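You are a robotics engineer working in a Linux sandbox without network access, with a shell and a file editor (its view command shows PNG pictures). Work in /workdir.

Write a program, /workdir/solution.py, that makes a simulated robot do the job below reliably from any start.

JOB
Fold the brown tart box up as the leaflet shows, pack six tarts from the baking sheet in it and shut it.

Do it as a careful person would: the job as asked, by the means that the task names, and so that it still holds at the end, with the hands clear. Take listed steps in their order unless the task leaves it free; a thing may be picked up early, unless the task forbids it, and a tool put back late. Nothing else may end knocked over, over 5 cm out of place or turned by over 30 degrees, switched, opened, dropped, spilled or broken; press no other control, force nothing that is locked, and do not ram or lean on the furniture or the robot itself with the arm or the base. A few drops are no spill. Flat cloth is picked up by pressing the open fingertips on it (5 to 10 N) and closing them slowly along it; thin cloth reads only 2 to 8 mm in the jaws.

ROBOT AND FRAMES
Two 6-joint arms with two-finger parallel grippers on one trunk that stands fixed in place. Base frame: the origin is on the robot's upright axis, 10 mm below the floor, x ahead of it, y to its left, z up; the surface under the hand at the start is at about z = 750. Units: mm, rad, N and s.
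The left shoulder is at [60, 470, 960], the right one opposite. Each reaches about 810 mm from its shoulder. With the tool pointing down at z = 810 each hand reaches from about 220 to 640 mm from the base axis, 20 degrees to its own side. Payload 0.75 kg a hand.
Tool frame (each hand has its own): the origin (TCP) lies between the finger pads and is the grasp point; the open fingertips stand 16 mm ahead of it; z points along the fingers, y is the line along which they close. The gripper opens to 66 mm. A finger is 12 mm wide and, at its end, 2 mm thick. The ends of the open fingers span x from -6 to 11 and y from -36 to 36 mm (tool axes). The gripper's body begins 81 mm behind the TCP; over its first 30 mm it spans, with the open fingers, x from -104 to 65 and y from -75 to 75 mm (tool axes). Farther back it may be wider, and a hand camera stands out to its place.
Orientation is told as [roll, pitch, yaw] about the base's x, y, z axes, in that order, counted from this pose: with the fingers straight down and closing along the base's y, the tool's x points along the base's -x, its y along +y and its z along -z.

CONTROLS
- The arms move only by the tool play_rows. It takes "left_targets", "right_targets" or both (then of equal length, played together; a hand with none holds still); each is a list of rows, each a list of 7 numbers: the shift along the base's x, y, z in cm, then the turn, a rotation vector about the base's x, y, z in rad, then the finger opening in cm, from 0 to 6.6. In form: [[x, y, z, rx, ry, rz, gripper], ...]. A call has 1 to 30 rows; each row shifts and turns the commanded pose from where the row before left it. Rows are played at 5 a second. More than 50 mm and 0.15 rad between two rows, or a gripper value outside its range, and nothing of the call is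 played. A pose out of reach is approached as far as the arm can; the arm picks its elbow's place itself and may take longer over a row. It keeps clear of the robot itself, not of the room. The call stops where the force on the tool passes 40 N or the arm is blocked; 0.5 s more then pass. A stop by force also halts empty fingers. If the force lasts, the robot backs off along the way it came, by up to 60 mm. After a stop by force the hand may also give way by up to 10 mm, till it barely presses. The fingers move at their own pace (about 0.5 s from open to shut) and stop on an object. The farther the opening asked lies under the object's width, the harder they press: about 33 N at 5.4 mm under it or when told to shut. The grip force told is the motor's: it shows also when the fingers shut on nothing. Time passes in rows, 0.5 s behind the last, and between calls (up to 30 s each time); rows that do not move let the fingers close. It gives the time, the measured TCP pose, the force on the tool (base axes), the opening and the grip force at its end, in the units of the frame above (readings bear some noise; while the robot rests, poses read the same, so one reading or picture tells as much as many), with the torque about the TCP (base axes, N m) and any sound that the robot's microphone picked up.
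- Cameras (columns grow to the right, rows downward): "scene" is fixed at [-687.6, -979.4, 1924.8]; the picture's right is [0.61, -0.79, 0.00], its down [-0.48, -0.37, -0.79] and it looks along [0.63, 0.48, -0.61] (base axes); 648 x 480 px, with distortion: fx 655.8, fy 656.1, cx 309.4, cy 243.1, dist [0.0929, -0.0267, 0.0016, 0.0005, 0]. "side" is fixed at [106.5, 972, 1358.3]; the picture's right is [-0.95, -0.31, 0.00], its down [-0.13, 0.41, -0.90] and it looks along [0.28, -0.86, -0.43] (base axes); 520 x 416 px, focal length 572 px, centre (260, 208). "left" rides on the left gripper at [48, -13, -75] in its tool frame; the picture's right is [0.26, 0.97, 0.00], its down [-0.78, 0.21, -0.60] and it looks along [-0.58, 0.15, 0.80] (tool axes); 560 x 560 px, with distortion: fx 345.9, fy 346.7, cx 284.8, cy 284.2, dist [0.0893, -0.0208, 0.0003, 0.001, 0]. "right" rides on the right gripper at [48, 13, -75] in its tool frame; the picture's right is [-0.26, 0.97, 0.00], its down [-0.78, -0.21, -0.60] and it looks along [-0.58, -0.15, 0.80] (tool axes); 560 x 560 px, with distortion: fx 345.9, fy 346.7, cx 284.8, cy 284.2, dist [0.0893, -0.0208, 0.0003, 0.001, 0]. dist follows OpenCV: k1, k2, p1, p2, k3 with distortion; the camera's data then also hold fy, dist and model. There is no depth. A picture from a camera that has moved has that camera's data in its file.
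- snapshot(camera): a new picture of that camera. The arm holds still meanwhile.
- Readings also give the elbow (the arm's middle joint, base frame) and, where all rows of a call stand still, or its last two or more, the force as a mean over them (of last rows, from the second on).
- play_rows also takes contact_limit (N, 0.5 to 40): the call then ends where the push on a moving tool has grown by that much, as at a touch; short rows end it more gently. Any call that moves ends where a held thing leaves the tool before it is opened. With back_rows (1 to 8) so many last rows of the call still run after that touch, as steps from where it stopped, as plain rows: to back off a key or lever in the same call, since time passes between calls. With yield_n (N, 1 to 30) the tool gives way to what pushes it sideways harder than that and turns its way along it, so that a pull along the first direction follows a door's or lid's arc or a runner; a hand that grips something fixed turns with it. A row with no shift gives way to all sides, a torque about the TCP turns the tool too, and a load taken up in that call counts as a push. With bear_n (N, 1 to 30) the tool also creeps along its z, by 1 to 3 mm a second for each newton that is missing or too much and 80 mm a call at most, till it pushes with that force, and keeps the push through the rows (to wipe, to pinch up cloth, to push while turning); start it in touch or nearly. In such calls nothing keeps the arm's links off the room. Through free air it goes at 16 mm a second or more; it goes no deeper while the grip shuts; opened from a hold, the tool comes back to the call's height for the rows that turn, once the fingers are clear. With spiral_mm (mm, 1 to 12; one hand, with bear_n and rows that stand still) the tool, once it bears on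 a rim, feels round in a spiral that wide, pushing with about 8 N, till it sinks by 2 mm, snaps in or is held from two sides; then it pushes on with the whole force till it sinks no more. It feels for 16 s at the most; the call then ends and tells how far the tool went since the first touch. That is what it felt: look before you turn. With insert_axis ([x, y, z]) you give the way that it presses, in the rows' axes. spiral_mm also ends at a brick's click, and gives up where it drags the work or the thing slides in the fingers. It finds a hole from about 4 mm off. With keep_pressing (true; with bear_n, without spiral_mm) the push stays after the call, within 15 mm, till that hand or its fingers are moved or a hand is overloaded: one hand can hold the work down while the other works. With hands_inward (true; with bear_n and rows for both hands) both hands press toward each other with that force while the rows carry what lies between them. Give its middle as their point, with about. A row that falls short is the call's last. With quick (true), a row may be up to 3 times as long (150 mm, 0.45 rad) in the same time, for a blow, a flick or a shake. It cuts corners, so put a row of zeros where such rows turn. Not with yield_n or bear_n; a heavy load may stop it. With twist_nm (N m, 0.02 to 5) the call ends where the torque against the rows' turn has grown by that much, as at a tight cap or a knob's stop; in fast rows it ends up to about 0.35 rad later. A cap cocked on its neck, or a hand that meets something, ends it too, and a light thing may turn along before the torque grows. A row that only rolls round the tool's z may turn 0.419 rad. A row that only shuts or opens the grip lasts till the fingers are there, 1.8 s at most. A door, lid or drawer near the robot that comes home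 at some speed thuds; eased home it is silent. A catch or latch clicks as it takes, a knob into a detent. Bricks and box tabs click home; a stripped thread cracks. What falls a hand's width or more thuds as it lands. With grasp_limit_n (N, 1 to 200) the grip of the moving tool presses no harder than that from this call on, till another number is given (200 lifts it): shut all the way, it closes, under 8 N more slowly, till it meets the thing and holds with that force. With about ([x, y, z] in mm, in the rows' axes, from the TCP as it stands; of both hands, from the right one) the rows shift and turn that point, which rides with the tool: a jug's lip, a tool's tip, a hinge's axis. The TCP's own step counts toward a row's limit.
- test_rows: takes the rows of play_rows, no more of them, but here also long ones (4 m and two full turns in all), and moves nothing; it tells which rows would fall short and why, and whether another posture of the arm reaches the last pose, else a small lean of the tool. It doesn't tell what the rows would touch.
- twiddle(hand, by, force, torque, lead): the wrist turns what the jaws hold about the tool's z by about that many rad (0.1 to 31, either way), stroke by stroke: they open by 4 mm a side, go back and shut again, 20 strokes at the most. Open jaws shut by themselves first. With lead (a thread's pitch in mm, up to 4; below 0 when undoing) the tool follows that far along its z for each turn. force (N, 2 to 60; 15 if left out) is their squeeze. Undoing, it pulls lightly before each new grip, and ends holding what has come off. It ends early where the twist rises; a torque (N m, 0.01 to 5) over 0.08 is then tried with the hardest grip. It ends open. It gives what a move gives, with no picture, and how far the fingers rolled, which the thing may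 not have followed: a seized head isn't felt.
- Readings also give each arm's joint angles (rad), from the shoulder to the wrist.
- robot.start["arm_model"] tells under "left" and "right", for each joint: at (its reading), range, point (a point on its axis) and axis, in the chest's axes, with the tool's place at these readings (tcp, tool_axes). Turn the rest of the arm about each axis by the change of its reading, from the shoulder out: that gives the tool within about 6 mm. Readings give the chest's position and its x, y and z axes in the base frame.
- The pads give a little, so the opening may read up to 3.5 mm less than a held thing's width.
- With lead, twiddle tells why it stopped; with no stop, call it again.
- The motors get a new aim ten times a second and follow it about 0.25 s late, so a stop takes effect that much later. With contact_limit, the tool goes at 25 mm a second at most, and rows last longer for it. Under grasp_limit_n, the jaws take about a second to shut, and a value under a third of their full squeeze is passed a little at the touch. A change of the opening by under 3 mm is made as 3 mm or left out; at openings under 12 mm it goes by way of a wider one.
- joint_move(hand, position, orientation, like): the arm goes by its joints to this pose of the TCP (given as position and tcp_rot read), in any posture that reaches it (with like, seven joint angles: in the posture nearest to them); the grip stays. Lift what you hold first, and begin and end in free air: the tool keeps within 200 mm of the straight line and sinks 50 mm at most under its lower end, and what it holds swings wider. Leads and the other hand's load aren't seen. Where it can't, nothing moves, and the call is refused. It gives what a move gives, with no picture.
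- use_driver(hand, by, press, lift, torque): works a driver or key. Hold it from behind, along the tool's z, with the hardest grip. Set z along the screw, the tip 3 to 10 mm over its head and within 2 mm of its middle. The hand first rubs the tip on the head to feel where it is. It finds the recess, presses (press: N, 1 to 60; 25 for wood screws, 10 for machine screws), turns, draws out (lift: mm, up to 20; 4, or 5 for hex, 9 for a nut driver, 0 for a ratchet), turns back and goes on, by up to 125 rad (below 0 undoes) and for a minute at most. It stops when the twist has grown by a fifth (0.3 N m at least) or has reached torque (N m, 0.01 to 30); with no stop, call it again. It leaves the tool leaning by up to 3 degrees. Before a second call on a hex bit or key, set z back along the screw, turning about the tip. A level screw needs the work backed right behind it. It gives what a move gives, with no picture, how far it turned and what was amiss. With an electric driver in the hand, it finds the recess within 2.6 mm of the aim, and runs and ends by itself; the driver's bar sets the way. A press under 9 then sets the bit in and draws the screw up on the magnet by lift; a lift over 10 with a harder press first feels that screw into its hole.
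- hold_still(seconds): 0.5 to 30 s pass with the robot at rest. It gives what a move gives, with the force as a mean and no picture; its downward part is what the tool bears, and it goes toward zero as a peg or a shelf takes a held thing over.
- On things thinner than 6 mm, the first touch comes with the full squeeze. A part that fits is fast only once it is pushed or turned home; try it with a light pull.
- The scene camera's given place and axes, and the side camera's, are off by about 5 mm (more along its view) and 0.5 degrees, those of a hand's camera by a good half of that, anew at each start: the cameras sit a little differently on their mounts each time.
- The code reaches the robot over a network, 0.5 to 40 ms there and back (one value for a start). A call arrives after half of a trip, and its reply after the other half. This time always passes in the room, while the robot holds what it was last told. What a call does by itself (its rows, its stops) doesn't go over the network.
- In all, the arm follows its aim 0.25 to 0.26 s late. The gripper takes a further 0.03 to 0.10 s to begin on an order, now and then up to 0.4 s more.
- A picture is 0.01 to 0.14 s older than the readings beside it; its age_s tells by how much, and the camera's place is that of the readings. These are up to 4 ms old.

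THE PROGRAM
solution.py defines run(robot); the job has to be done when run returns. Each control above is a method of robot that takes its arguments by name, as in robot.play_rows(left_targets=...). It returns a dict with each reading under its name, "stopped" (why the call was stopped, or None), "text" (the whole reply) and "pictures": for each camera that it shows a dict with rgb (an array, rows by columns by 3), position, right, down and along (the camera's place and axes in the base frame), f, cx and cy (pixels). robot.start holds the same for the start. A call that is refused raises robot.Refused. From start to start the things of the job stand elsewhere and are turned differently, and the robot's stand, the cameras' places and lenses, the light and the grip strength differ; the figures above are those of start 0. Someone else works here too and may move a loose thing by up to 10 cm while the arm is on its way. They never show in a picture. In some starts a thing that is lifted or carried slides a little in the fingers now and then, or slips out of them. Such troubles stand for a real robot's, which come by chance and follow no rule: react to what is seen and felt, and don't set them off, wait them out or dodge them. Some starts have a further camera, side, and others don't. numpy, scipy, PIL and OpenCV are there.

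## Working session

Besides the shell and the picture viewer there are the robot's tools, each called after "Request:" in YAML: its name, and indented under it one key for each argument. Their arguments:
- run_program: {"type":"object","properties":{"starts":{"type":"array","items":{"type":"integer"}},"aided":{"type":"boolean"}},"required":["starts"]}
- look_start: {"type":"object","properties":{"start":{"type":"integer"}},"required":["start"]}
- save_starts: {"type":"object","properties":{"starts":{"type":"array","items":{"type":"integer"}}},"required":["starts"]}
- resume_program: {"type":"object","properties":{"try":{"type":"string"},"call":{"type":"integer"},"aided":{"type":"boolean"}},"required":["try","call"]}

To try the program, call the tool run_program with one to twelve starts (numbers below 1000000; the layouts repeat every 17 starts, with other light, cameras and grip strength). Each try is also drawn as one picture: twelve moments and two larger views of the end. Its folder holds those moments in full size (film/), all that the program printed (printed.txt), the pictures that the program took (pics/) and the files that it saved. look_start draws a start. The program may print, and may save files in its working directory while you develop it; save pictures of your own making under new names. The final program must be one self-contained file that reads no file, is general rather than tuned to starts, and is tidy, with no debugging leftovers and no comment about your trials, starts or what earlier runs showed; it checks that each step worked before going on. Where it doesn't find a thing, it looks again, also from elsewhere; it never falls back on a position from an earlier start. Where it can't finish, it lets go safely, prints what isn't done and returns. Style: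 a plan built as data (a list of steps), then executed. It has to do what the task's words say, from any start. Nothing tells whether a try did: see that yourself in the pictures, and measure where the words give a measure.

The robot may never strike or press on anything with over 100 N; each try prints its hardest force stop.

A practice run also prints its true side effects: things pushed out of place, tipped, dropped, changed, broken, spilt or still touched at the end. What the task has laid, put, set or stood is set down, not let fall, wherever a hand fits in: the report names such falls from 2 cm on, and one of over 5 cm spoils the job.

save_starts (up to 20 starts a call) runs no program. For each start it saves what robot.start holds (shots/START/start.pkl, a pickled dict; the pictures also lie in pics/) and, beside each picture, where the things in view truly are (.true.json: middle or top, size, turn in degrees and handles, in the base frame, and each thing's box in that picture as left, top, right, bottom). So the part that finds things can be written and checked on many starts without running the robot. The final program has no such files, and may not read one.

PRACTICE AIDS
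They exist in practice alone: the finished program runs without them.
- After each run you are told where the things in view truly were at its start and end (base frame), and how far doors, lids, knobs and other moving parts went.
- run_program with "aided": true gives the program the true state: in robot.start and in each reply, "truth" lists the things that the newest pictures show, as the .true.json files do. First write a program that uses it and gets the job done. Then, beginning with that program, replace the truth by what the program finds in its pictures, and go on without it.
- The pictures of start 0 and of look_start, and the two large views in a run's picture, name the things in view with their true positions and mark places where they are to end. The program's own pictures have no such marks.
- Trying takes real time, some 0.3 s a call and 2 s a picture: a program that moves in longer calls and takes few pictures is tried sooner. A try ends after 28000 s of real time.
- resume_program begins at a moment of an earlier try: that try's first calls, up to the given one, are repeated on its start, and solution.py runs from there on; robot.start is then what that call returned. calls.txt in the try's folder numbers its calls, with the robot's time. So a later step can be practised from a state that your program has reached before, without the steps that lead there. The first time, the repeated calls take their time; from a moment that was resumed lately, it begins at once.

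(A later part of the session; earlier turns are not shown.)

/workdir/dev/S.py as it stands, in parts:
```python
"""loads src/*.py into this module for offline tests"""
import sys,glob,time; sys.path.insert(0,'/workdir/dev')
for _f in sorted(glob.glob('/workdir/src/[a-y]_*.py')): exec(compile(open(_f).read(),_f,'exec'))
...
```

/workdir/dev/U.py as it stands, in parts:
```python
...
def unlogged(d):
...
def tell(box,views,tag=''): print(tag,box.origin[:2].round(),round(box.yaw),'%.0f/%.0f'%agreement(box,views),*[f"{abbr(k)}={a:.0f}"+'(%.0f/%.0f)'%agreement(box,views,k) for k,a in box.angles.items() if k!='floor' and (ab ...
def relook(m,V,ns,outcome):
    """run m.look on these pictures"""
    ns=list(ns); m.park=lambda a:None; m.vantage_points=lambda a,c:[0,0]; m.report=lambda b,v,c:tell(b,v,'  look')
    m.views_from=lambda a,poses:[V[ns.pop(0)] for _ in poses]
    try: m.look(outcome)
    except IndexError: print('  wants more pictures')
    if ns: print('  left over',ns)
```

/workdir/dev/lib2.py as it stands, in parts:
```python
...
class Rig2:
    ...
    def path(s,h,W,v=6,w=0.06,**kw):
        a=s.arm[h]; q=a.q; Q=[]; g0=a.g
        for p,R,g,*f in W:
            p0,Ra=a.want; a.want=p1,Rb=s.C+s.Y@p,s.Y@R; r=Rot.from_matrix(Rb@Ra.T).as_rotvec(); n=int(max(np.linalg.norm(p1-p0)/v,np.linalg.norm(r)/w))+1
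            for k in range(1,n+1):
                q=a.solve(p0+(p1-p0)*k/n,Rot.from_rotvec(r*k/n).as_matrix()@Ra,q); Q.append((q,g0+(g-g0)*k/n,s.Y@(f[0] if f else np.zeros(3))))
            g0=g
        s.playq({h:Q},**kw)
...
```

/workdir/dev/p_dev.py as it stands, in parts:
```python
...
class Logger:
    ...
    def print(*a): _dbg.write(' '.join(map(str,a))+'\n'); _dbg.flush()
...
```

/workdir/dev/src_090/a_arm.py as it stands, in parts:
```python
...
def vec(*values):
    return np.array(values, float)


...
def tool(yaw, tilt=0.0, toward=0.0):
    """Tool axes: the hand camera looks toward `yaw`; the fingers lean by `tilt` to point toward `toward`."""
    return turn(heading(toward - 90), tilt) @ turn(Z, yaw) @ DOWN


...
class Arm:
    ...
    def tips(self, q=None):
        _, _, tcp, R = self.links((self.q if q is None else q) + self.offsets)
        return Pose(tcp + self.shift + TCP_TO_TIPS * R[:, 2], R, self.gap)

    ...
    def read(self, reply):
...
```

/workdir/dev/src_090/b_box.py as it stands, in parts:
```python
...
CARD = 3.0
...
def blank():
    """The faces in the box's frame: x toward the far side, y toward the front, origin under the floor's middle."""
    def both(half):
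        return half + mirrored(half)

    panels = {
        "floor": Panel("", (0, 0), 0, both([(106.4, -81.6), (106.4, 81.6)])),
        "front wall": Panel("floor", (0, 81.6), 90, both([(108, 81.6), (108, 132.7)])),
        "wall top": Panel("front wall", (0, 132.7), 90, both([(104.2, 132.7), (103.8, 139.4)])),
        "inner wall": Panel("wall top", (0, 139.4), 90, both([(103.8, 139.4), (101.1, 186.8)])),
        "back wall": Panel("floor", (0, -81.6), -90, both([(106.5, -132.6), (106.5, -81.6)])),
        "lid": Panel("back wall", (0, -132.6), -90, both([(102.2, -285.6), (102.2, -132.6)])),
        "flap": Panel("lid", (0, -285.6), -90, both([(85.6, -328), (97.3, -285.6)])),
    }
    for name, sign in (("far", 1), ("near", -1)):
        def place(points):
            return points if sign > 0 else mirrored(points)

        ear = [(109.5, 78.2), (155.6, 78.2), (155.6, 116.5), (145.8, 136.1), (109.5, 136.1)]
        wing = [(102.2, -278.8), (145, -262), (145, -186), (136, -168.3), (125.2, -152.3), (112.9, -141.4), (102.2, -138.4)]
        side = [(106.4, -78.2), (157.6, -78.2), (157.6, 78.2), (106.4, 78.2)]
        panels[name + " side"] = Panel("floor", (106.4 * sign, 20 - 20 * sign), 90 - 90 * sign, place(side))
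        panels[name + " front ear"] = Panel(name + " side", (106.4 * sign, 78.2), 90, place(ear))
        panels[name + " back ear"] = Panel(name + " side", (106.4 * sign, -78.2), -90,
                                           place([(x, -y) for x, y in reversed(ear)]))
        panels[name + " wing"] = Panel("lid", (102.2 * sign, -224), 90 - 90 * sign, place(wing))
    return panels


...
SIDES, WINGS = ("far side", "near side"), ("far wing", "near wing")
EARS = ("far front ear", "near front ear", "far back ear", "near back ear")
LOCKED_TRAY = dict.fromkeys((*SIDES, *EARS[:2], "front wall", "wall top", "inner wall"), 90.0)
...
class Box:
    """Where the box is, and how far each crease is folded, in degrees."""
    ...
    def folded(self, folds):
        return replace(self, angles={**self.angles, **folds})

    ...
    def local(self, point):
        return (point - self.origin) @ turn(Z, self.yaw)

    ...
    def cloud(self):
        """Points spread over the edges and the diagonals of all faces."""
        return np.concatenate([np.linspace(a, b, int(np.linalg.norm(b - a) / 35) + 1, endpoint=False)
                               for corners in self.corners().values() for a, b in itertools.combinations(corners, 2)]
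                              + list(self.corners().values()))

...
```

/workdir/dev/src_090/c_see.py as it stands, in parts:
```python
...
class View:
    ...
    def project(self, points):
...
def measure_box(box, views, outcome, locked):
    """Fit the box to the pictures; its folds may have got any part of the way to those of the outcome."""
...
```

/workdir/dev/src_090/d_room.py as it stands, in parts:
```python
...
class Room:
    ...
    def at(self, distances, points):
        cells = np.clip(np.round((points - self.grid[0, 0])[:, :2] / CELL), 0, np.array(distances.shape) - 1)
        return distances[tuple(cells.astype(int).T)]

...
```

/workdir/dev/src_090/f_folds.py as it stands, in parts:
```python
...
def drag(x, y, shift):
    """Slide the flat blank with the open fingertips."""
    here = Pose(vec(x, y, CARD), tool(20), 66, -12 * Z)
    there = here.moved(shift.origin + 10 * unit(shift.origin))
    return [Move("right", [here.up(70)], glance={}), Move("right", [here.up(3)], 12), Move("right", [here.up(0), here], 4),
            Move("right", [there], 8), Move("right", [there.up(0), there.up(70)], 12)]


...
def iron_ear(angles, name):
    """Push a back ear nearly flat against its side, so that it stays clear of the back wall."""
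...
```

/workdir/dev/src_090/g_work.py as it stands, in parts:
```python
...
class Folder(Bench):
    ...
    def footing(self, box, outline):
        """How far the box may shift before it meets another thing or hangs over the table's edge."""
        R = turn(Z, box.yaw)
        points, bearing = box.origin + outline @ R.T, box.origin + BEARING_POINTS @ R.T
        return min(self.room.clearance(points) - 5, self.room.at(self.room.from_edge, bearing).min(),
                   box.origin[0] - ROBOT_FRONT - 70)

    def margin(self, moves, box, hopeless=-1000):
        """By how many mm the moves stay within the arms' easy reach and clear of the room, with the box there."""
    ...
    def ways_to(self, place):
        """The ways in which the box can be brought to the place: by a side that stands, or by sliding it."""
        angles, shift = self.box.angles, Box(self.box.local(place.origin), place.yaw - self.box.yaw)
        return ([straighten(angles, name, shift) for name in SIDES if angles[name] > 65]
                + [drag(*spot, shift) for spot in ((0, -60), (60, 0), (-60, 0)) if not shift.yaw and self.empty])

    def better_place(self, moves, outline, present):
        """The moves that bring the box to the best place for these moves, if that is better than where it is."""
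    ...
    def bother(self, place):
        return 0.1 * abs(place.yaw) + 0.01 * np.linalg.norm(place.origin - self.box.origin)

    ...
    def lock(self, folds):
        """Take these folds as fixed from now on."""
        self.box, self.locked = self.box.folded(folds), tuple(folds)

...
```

View /tmp/p.png

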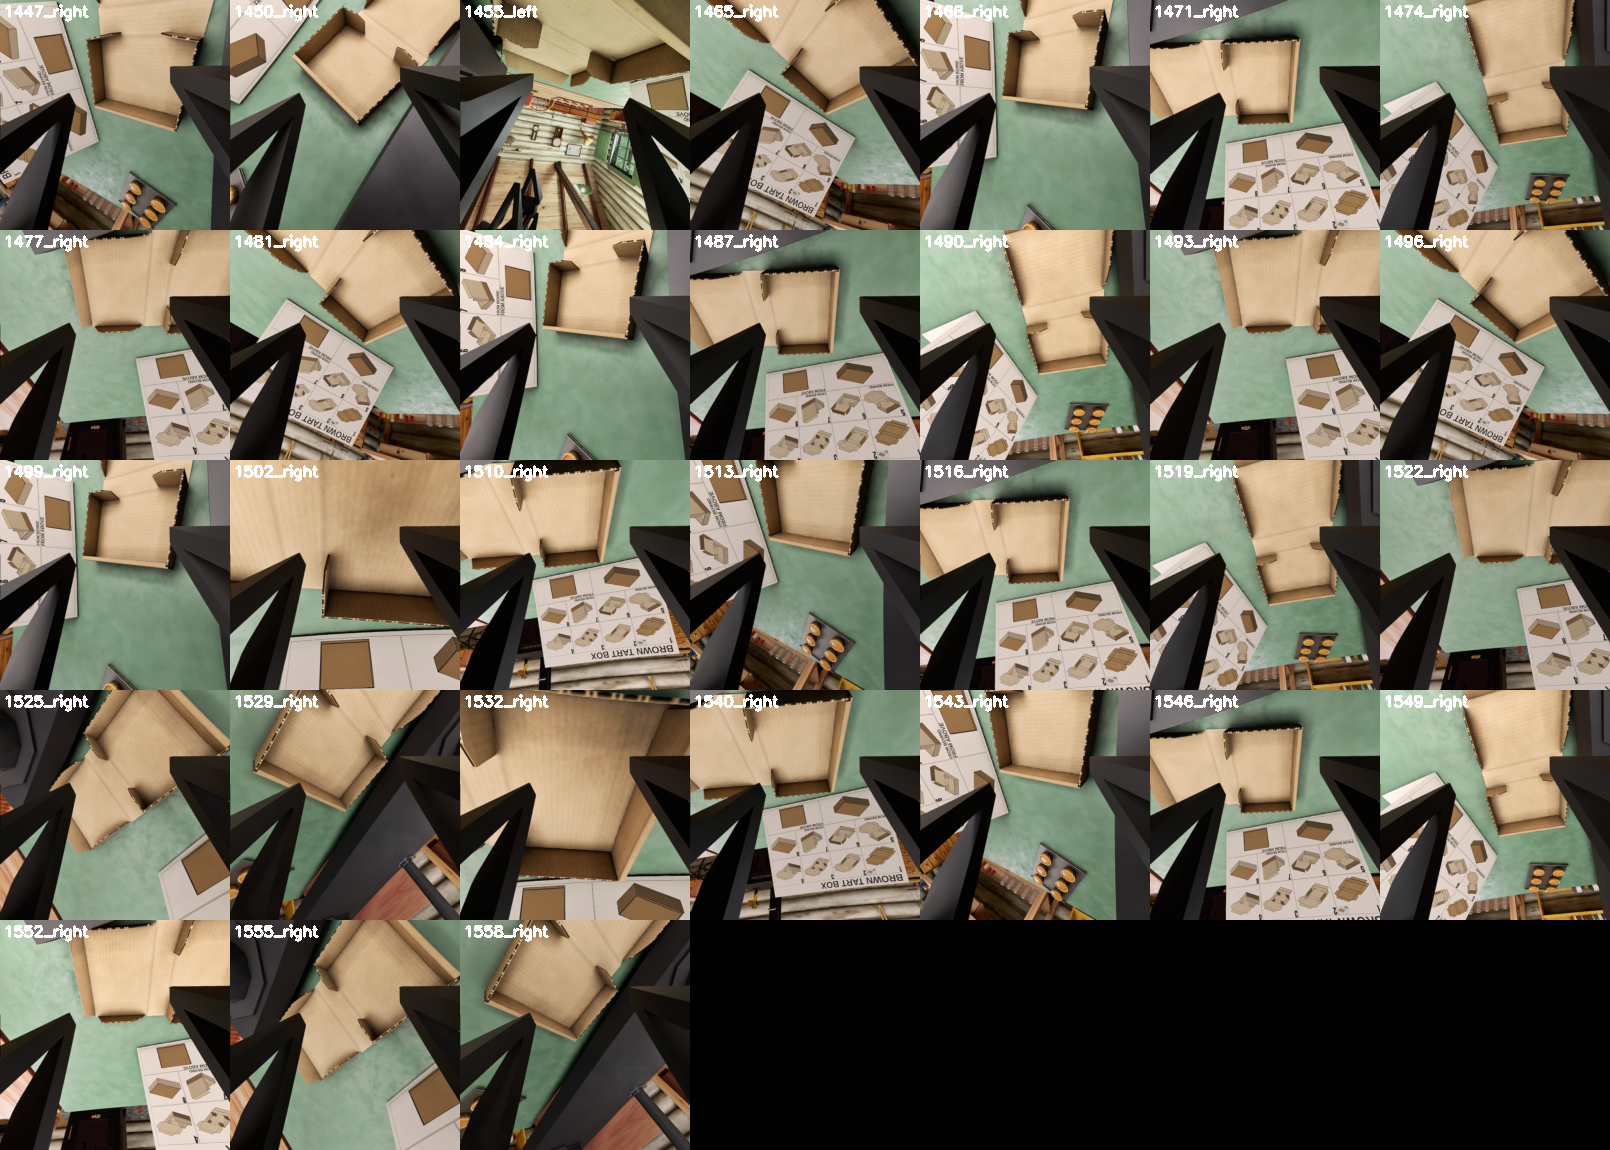

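```bash
cd /workdir; awk '$1>=1366 && $1<=1376 || $1>=1432 && $1<=1443 || $1>=1461 && $1<=1472 {printf "%s:%s:%s ",$1,$2,substr($4,1,2)}' runs/091_start500008/calls.txt; echo; cat > /tmp/a.py <<'EOF'
import sys; sys.path.insert(0,'/workdir/dev')
from U import *
m,V=unlogged('091_start500008'); z=m.box.origin[2]
m.box=Box(vec(332,-283,z),-12).folded({**dict.fromkeys(EARS,85),**dict.fromkeys(WINGS,92),'flap':55}); m.lock(LOCKED_TRAY)
relook(m,V,[1465,1468,1471,1474,1477,1481,1484,1487,1490,1493,1496,1499],{'far back ear':95})
moves=iron_ear(m.box.angles,'near back ear'); outline=Box(np.zeros(3),0,m.box.angles).cloud()
print('margin',m.margin(moves,m.box),m.footing(m.box,outline),[round(m.margin([replace(mv,speed=0)],m.box)) for mv in moves])
place,way=m.better_place(moves,outline,min(m.margin(moves,m.box),m.footing(m.box,outline))-m.bother(m.box))
if way:
    print([m.margin(w,m.box) for w in m.ways_to(place)], way[0].poses[0].p, m.box.place(way[1].poses[-1]).p)
for n in (1502,1532,1561):
    v=V[n]; print(n,m.box.local(m.right.tips(v.q).p),m.right.tips(v.q).p,v.q)
for ns in ((1471,1474),(1516,1519),(1546,1549),(1575,1578)):
    vs=[V[n] for n in ns]; tell(measure_box(m.box,vs,{},m.locked),vs,ns)
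EOF
python3 /tmp/a.py
```

```text
1366:2154.0:sn 1367:2158.7:pl 1368:2159.7:ho 1369:2159.7:sn 1370:2162.3:pl 1371:2164.2:pl 1372:2166.0:pl 1373:2167.5:ho 1374:2169.4:pl 1375:2171.2:pl 1376:2173.7:pl 1432:2310.9:sn 1433:2312.8:pl 1434:2314.3:pl 1435:2315.8:pl 1436:2320.3:pl 1437:2321.2:jo 1438:2323.8:pl 1439:2324.8:ho 1440:2324.8:sn 1441:2329.9:pl 1442:2330.9:ho 1443:2330.9:sn 1461:2385.8:sn 1462:2387.8:pl 1463:2389.3:pl 1464:2390.6:pl 1465:2395.1:pl 1466:2396.1:jo 1467:2398.0:pl 1468:2399.0:ho 1469:2399.0:sn 1470:2404.0:pl 1471:2405.0:ho 1472:2405.0:sn 
survey [ 341.08 -241.04  736.08] -24.5210798297245 23 [3.77 3.84 4.38]
  look [ 338. -289.] -12 452/535 flap=55(0/0) FBE=92(33/33) FW=95(37/37) NBE=81(14/20) NW=92(0/0)
  left over [1471, 1474, 1477, 1481, 1484, 1487, 1490, 1493, 1496, 1499]
margin -39.003018148622544 80.0 [25, 18, -20, -39, -31, 19]
  place -40 -> 23 [ 388. -222.] -12 True
[np.float64(0.447701551601682), np.float64(7.358296914752941), np.float64(13.84036738226689), np.float64(6.750000000000028), np.float64(14.136484782589207)] [-60.   0.  73.] [ 279.84 -275.88  742.08]
1502 [  8.94 -55.56  72.72] [ 335.38 -344.84  808.8 ] [0.41 0.16 2.26 0.02 0.79 0.26]
1532 [-60.42   2.23  73.7 ] [ 279.9  -273.62  809.78] [0.72 0.13 2.29 0.01 0.78 0.57]
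1561 [-57.2    5.04  72.64] [ 283.65 -271.55  808.71] [0.71 0.14 2.28 0.01 0.78 0.56]
(1471, 1474) [ 338. -289.] -12 483/603 flap=57(8/8) FBE=91(31/31) FW=96(40/40) NBE=81(13/15) NW=99(24/60)
(1516, 1519) [ 338. -287.] -12 481/603 flap=57(11/11) FBE=91(31/32) FW=95(40/40) NBE=81(12/15) NW=98(22/61)
(1546, 1549) [ 340. -283.] -12 483/598 flap=57(15/15) FBE=91(32/33) FW=95(40/40) NBE=80(12/15) NW=98(22/62)
(1575, 1578) [ 342. -280.] -12 488/607 flap=58(17/17) FBE=91(33/33) FW=95(40/40) NBE=81(13/15) NW=98(24/65)
```

```bash
cd /workdir
cat > dev/drags.py <<'EOF'
import sys,glob,re
for f in sorted(sum((glob.glob(f'/workdir/runs/{r}_start*/det.txt') for r in sys.argv[1:]),[])):
    L=open(f).read().split('\n'); step=0; at=''
    for i,l in enumerate(L):
        if l.startswith('-- '): step=l.split()[1]
        if ' look ' in l or l.startswith('survey'): at=[round(float(x)) for x in re.search(r'\[([^]]*)\]',l).group(1).split()[:2]]
        if l.startswith('  place') and l.endswith('True') and (g:=re.search(r'r0 \[([^]]*)\]',L[i+1])) and float(g.group(1).split()[2])<78:
            to=[round(float(x)) for x in re.search(r'\[([^]]*)\]',l).group(1).split()]; o=[]
            for k in L[i+1:i+14]:
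                if re.search(r' r[23] ',k): o.append(re.sub(r'[. ]+',' ',re.search(r'F \[[^]]*\]',k).group(0)+re.search(r' e \[[^]]*\]',k).group(0)))
                if 'TEXT stopped' in k: o.append('STOP')
                if ' look ' in k: e=[round(float(x)) for x in re.search(r'\[([^]]*)\]',k).group(1).split()]; o.append(f'miss {e[0]-to[0]},{e[1]-to[1]}'); break
            print(f[14:-8].replace('_start','/'),step,f'{at[0]},{at[1]} by {to[0]-at[0]},{to[1]-at[1]}',*o)
EOF
python3 dev/drags.py 086 087 088 089
```

```text
088/28 18 419,-91 by -51,1 F [-1 -1 19 ] e [-2 -3 -0 ] F [10 5 11 ] e [10 -8 -0 ] miss 4,-5
088/29 1 407,-91 by -27,-17 F [ 1 2 14 ] e [-0 -3 -0 ] F [7 9 6 ] e [ 3 -2 -1 ] miss -1,-1
088/29 2 431,-103 by 1,-47 F [-5 -5 18 ] e [-2 -0 -1 ] F [ 6 11 11 ] e [-8 14 -1 ] miss -3,5
088/30 1 451,-164 by -51,-4 F [-0 -0 14 ] e [-1 -1 0 ] F [8 4 5 ] e [ 6 -3 -0 ] miss 6,-2
088/30 2 438,-147 by -30,-33 F [-3 -2 15 ] e [ 1 -0 0 ] F [8 7 8 ] e [ 1 5 -0 ] miss 2,4
088/42 1 435,-288 by -87,60 F [ 2 -1 18 ] e [-1 -1 0 ] F [ 7 -1 7 ] e [ 3 -9 -0 ] miss 2,-2
088/42 1 327,-233 by 21,-7 F [ 1 1 20 ] e [-1 -0 -1 ] F [-11 2 18 ] e [-7 7 -0 ] miss 6,2
088/48 1 260,-68 by 20,-4 F [-1 -7 15 ] e [ 0 -1 -0 ] F [-7 -6 13 ] e [-16 2 0 ] miss 0,5
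088/48 2 434,-99 by -22,-39 F [-4 -3 15 ] e [-1 -2 -1 ] F [8 7 6 ] e [-2 5 -0 ] miss 0,5
088/54 1 366,-196 by -26,-2 F [ 1 1 16 ] e [0 1 1 ] F [7 7 8 ] e [ 6 -1 1 ] miss 0,-2
088/54 2 428,-149 by -28,-19 F [ 1 -1 23 ] e [-0 -3 1 ] F [ 7 7 10 ] e [ 4 -0 0 ] miss -3,-1
088/54 14 322,-16 by 106,-2 F [ 2 2 16 ] e [-2 4 1 ] F [-11 -6 15 ] e [-18 15 1 ] miss -6,11
088/55 17 341,-277 by 47,55 F [ 3 3 14 ] e [-0 -3 -1 ] F [-7 -9 16 ] e [-4 -6 -1 ] miss -2,-5
088/56 1 397,-128 by -25,-10 F [ 1 1 14 ] e [-1 -0 -0 ] F [9 6 6 ] e [ 6 -3 -1 ] miss -3,-5
088/56 2 453,-133 by -45,-29 F [ 1 1 16 ] e [-0 2 -0 ] F [8 4 8 ] e [ 3 1 -0 ] miss -3,-3
088/56 19 388,-115 by -36,73 F [-1 -1 3 ] e [-2 -2 -3 ] F [-10 -14 2 ] e [-2 -2 -3 ] miss -2,-1
088/57 1 249,-217 by 39,-5 F [-3 -4 19 ] e [ 0 -1 -1 ] F [-11 -2 17 ] e [-13 7 -0 ] miss -1,6
088/57 2 281,-216 by 127,-96 F [ 2 1 15 ] e [-1 -2 -1 ] F [-11 3 18 ] e [-11 12 -1 ] miss 2,2
088/57 2 414,-309 by -14,-3 F [-1 0 15 ] e [-0 -2 -1 ] F [9 3 5 ] e [ 4 -2 -1 ] miss -4,-2
088/57 2 419,-322 by -27,4 F [-3 -0 14 ] e [-2 -2 -1 ] F [8 2 4 ] e [ 5 -4 -1 ] miss 1,0
088/58 1 362,-226 by -22,4 F [-3 -3 21 ] e [-4 -1 -0 ] F [ 9 0 12 ] e [ 5 -4 0 ] miss -1,1
088/58 2 420,-213 by -12,15 F [-6 -3 19 ] e [-0 -1 0 ] F [ 7 -4 13 ] e [ 10 -12 0 ] miss 3,-2
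088/59 1 436,-288 by -88,60 F [-4 -0 19 ] e [-1 1 0 ] F [ 8 -2 11 ] e [ 3 -9 -0 ] miss 0,-3
088/59 1 333,-231 by 87,3 F [ 1 -0 14 ] e [-1 -3 -0 ] F [-13 0 21 ] e [-9 3 0 ] miss 6,5
088/66 1 332,-60 by 0,-30 F [ 1 3 17 ] e [1 1 0 ] F [-0 10 8 ] e [-6 5 0 ] miss -2,-1
089/30 1 450,-164 by -50,-4 F [-4 -4 15 ] e [ 0 -2 -0 ] F [9 4 7 ] e [ 8 -4 -0 ] miss 6,-2
089/66 1 332,-59 by 0,-31 F [ 1 0 20 ] e [ 0 -1 0 ] F [-1 9 9 ] e [-6 5 0 ] miss -2,4
089/66 3 439,-171 by -31,3 F [6 4 4 ] e [ 1 -3 -7 ] F [13 9 -4 ] e [ 2 -3 -2 ] miss 2,1
089/69 2 277,-192 by 143,0 F [ 0 -0 15 ] e [-1 -2 -1 ] F [-13 -5 19 ] e [-11 5 0 ] miss -10,5
089/70 2 406,-326 by -6,56 F [-1 -2 21 ] e [-1 -2 1 ] F [-3 -9 14 ] e [ 8 -14 2 ] miss 6,-1
089/70 2 412,-271 by -12,1 F [ 1 -1 20 ] e [1 0 1 ] F [10 5 8 ] e [ 8 -1 1 ] miss -4,-1
089/70 2 413,-276 by -21,6 F [-0 -1 22 ] e [-0 -0 1 ] F [10 3 9 ] e [ 8 -2 1 ] miss -2,1
089/77 1 335,-264 by -63,96 F [-5 1 24 ] e [1 2 2 ] F [-1 -8 14 ] e [ 6 -14 3 ] miss 8,-4
089/77 1 252,-184 by 20,16 F [-4 -2 23 ] e [0 0 3 ] STOP miss -5,-1
089/78 1 358,-92 by -50,-28 F [ 2 1 20 ] e [-0 0 1 ] F [10 1 10 ] e [ 7 -4 1 ] miss 0,-3
089/80 1 407,-91 by -27,-17 F [-0 -3 18 ] e [ 1 -2 -0 ] F [7 9 7 ] e [ 4 -1 -1 ] miss 1,0
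089/80 2 431,-104 by -11,-34 F [ 3 2 20 ] e [ 0 -1 -1 ] F [7 9 9 ] e [-3 10 -0 ] miss -3,4
089/80 18 440,-30 by -80,-48 F [-4 -6 18 ] e [ 1 -2 -0 ] F [ 8 7 10 ] e [ 7 0 -0 ] miss 7,2
089/84 1 417,-264 by -49,36 F [-2 -1 22 ] e [-2 0 1 ] F [ 8 -3 12 ] e [ 6 -11 1 ] miss 2,-2
089/89 2 388,-220 by 0,70 F [ 0 -1 17 ] e [ 0 -1 -1 ] F [ -1 -11 17 ] e [ 9 -10 -0 ] miss 4,0
089/93 1 435,-288 by -83,60 F [ 6 1 16 ] e [ 1 3 -0 ] F [ 8 -2 12 ] e [ 7 -8 -1 ] miss 20,-13
```

```bash
cd /workdir
grep -c "cannot be carried" runs/0[78]*/dbg.txt | grep -v ':0' | tr '\n' ' '; echo; echo sets $(cat runs/0[78]*/dbg.txt | grep -c '^  set'); for f in $(grep -l "cannot be carried" runs/08*/dbg.txt); do echo $f; grep -B3 "cannot be carried" $f | cut -c1-110; done | head -40; python3 - <<'EOF'
L=[l.split() for l in open('/workdir/runs/091_start500012/calls.txt')]
s=''; 
for i in range(len(L)-290,len(L)-30):
    l=L[i]; s+=(f' [{l[0]}]' if l[3]=='snapshot' else f' {l[3][0]}{float(l[1])-float(L[i-1][1]):.1f}')
import re
for seg in re.findall(r'\[\d+\](?: [phj][\d.]+){6,}',s): print(seg)
EOF
```

```text
runs/071_start30/dbg.txt:1 runs/081_start37/dbg.txt:1 runs/082_start30/dbg.txt:1 runs/088_start28/dbg.txt:1 runs/088_start30/dbg.txt:1 runs/088_start66/dbg.txt:1 
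sets 254
runs/081_start37/dbg.txt
#1881 tarts 3
  loose 2 24 15
  grips [500. 202.] 3 [-50, -50, 6]
  !! tart: Stopped('the tart cannot be carried on')
runs/082_start30/dbg.txt
#1602 tarts 1
  loose 5 26 26 24 20 14
  grips [409. 301.] 3 [-50, -130, 9]
  !! tart: Stopped('the tart cannot be carried on')
runs/088_start28/dbg.txt
#1395 tarts 2
  loose 3 20 20 18
  grips [509. 234.] 3 [-50, -40, 21]
  !! tart: Stopped('the tart cannot be carried on')
runs/088_start30/dbg.txt
#1575 tarts 5
  loose 1 17
  grips [387. 149.] 1 [-50, -40, 0]
  !! tart: Stopped('the tart cannot be carried on')
runs/088_start66/dbg.txt
#1486 tarts 2
  loose 3 24 24 20
  grips [365. 355.] 3 [-60, -40, 18]
  !! tart: Stopped('the tart cannot be carried on')
[1341] p2.5 p2.9 p3.1 h1.5 p1.1 p1.7 p5.8 h1.0
[1356] p2.5 p3.0 p0.9 h1.5 p1.1 p1.7 p6.0 h1.0
[1404] p1.9 p2.3 h1.5 p1.2 p0.7 p1.2 p3.3 p1.7 p1.9 p1.1 p2.9 p2.0 h1.0
[1435] p2.0 p2.2 h1.5 p1.1 p2.5 p1.1 p4.0 p1.7 p2.0 p0.9 p2.9 p2.0 h1.0
[1466] p1.9 p2.3 h1.5 p1.1 p0.8 p1.1 p4.2 p1.7 p1.9 p0.9 p2.9 p3.2 h1.0
[1497] p1.9 p1.7 h1.5 p1.2 p2.3 p1.1 p2.4 p1.7 p1.9 p1.2 p2.9 p1.8 h1.0
[1528] p2.0 p2.2 h1.5 p1.1 p3.6 p1.2 p3.3 p1.7 p1.9 p1.1 p2.9 p2.6 h1.0
[1559] p1.9 p2.5 h1.5 p1.1 p1.7 p1.3 p3.8 p1.7 p1.7 p1.1 p2.9 p2.2 h1.0
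[1582] p2.6 p2.8 p1.5 h1.5 p1.1 p1.8 p3.4 h1.0
```

```bash
cd /workdir
cat > /tmp/a.py <<'EOF'
import sys; sys.path.insert(0,'/workdir/dev')
from U import *
m,V=unlogged('091_start500012'); z=m.box.origin[2]
m.box=Box(vec(359,-114,z),-7).folded({**dict.fromkeys(EARS,92),**dict.fromkeys(WINGS,92),'flap':55,'back wall':30}); m.lock(LOCKED_TRAY)
ns=[n for n in sorted(V.files) if n>1430 and 'left' in V.files[n]]; tiles=[]
for n in ns:
    v=V[n]; t=m.left.tips(v.q); c=m.box.origin+20*Z; u=v.project(c[None])[0]
    if t.p[2]>z+150 and np.linalg.norm(u-(280,150))<130:
        r=346*135/np.linalg.norm(c-v.eye); k=140/r
        im=cv2.warpAffine(v.lens['rgb'][...,::-1].copy(),np.array([[k,0,140-k*u[0]],[0,k,140-k*u[1]]]),(280,280),flags=cv2.INTER_CUBIC); cv2.putText(im,str(n),(3,16),0,.55,(255,255,255),2); tiles.append(im)
while len(tiles)%6: tiles.append(tiles[0]*0)
print(len(tiles)); cv2.imwrite('/tmp/p.png',np.vstack([np.hstack(tiles[i:i+6]) for i in range(0,len(tiles),6)]))
EOF
python3 /tmp/a.py; grep -h '^  held\|^  set' runs/089_start93/dbg.txt runs/088_start59/dbg.txt | sed -E 's/[. ]+\]/]/g; s/\. +/ /g' | paste - - | cut -c1-130
```

```text
survey [ 434.97 -288.41  742.31] 10.94899561822594 24 [3.43 4.09 5.68]
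24
  held [376 37] [-2 0 -9] gap 47.7 1.8 0.29	  set [ 61 -36 25] gap 47.2 1.1
  held [446 121] [ -5 0 -10] gap 45.6 5.0 0.31	  set [-57 -36 26] gap 45.6 1.9
  held [525 128] [ -3 0 -10] gap 45.4 2.3 0.26	  set [  2 -32 21] gap 44.9 1.6
  held [454 39] [ -3 0 -10] gap 48.8 2.3 0.30	  set [59 25 23] gap 47.8 1.4
  held [534 42] [-1 0 -9] gap 48.4 1.0 0.40	  set [-59 27 21] gap 47.8 1.3
  held [369 114] [ -2 0 -12] gap 49.1 1.1 0.43	  set [ 1 26 24] gap 49.1 1.8
  held [378 35] [ 1 0 -8] gap 49.3 1.7 0.18	  set [ 60 -35 23] gap 49.0 1.3
  held [447 120] [  0 0 -10] gap 47.6 2.7 0.23	  set [-61 -35 23] gap 47.6 2.7
  held [454 39] [ 0 -0 -8] gap 49.9 1.8 0.21	  set [ -2 -32 22] gap 49.9 1.6
  held [529 126] [ 1 0 -9] gap 44.9 1.2 0.24	  set [59 25 23] gap 45.8 3.8
  held [536 43] [ 2 0 -8] gap 47.0 2.8 0.21	  set [-58 26 23] gap 47.0 3.0
  held [371 113] [  0 0 -10] gap 47.6 3.2 0.31	  set [-1 25 24] gap 47.6 2.5
```

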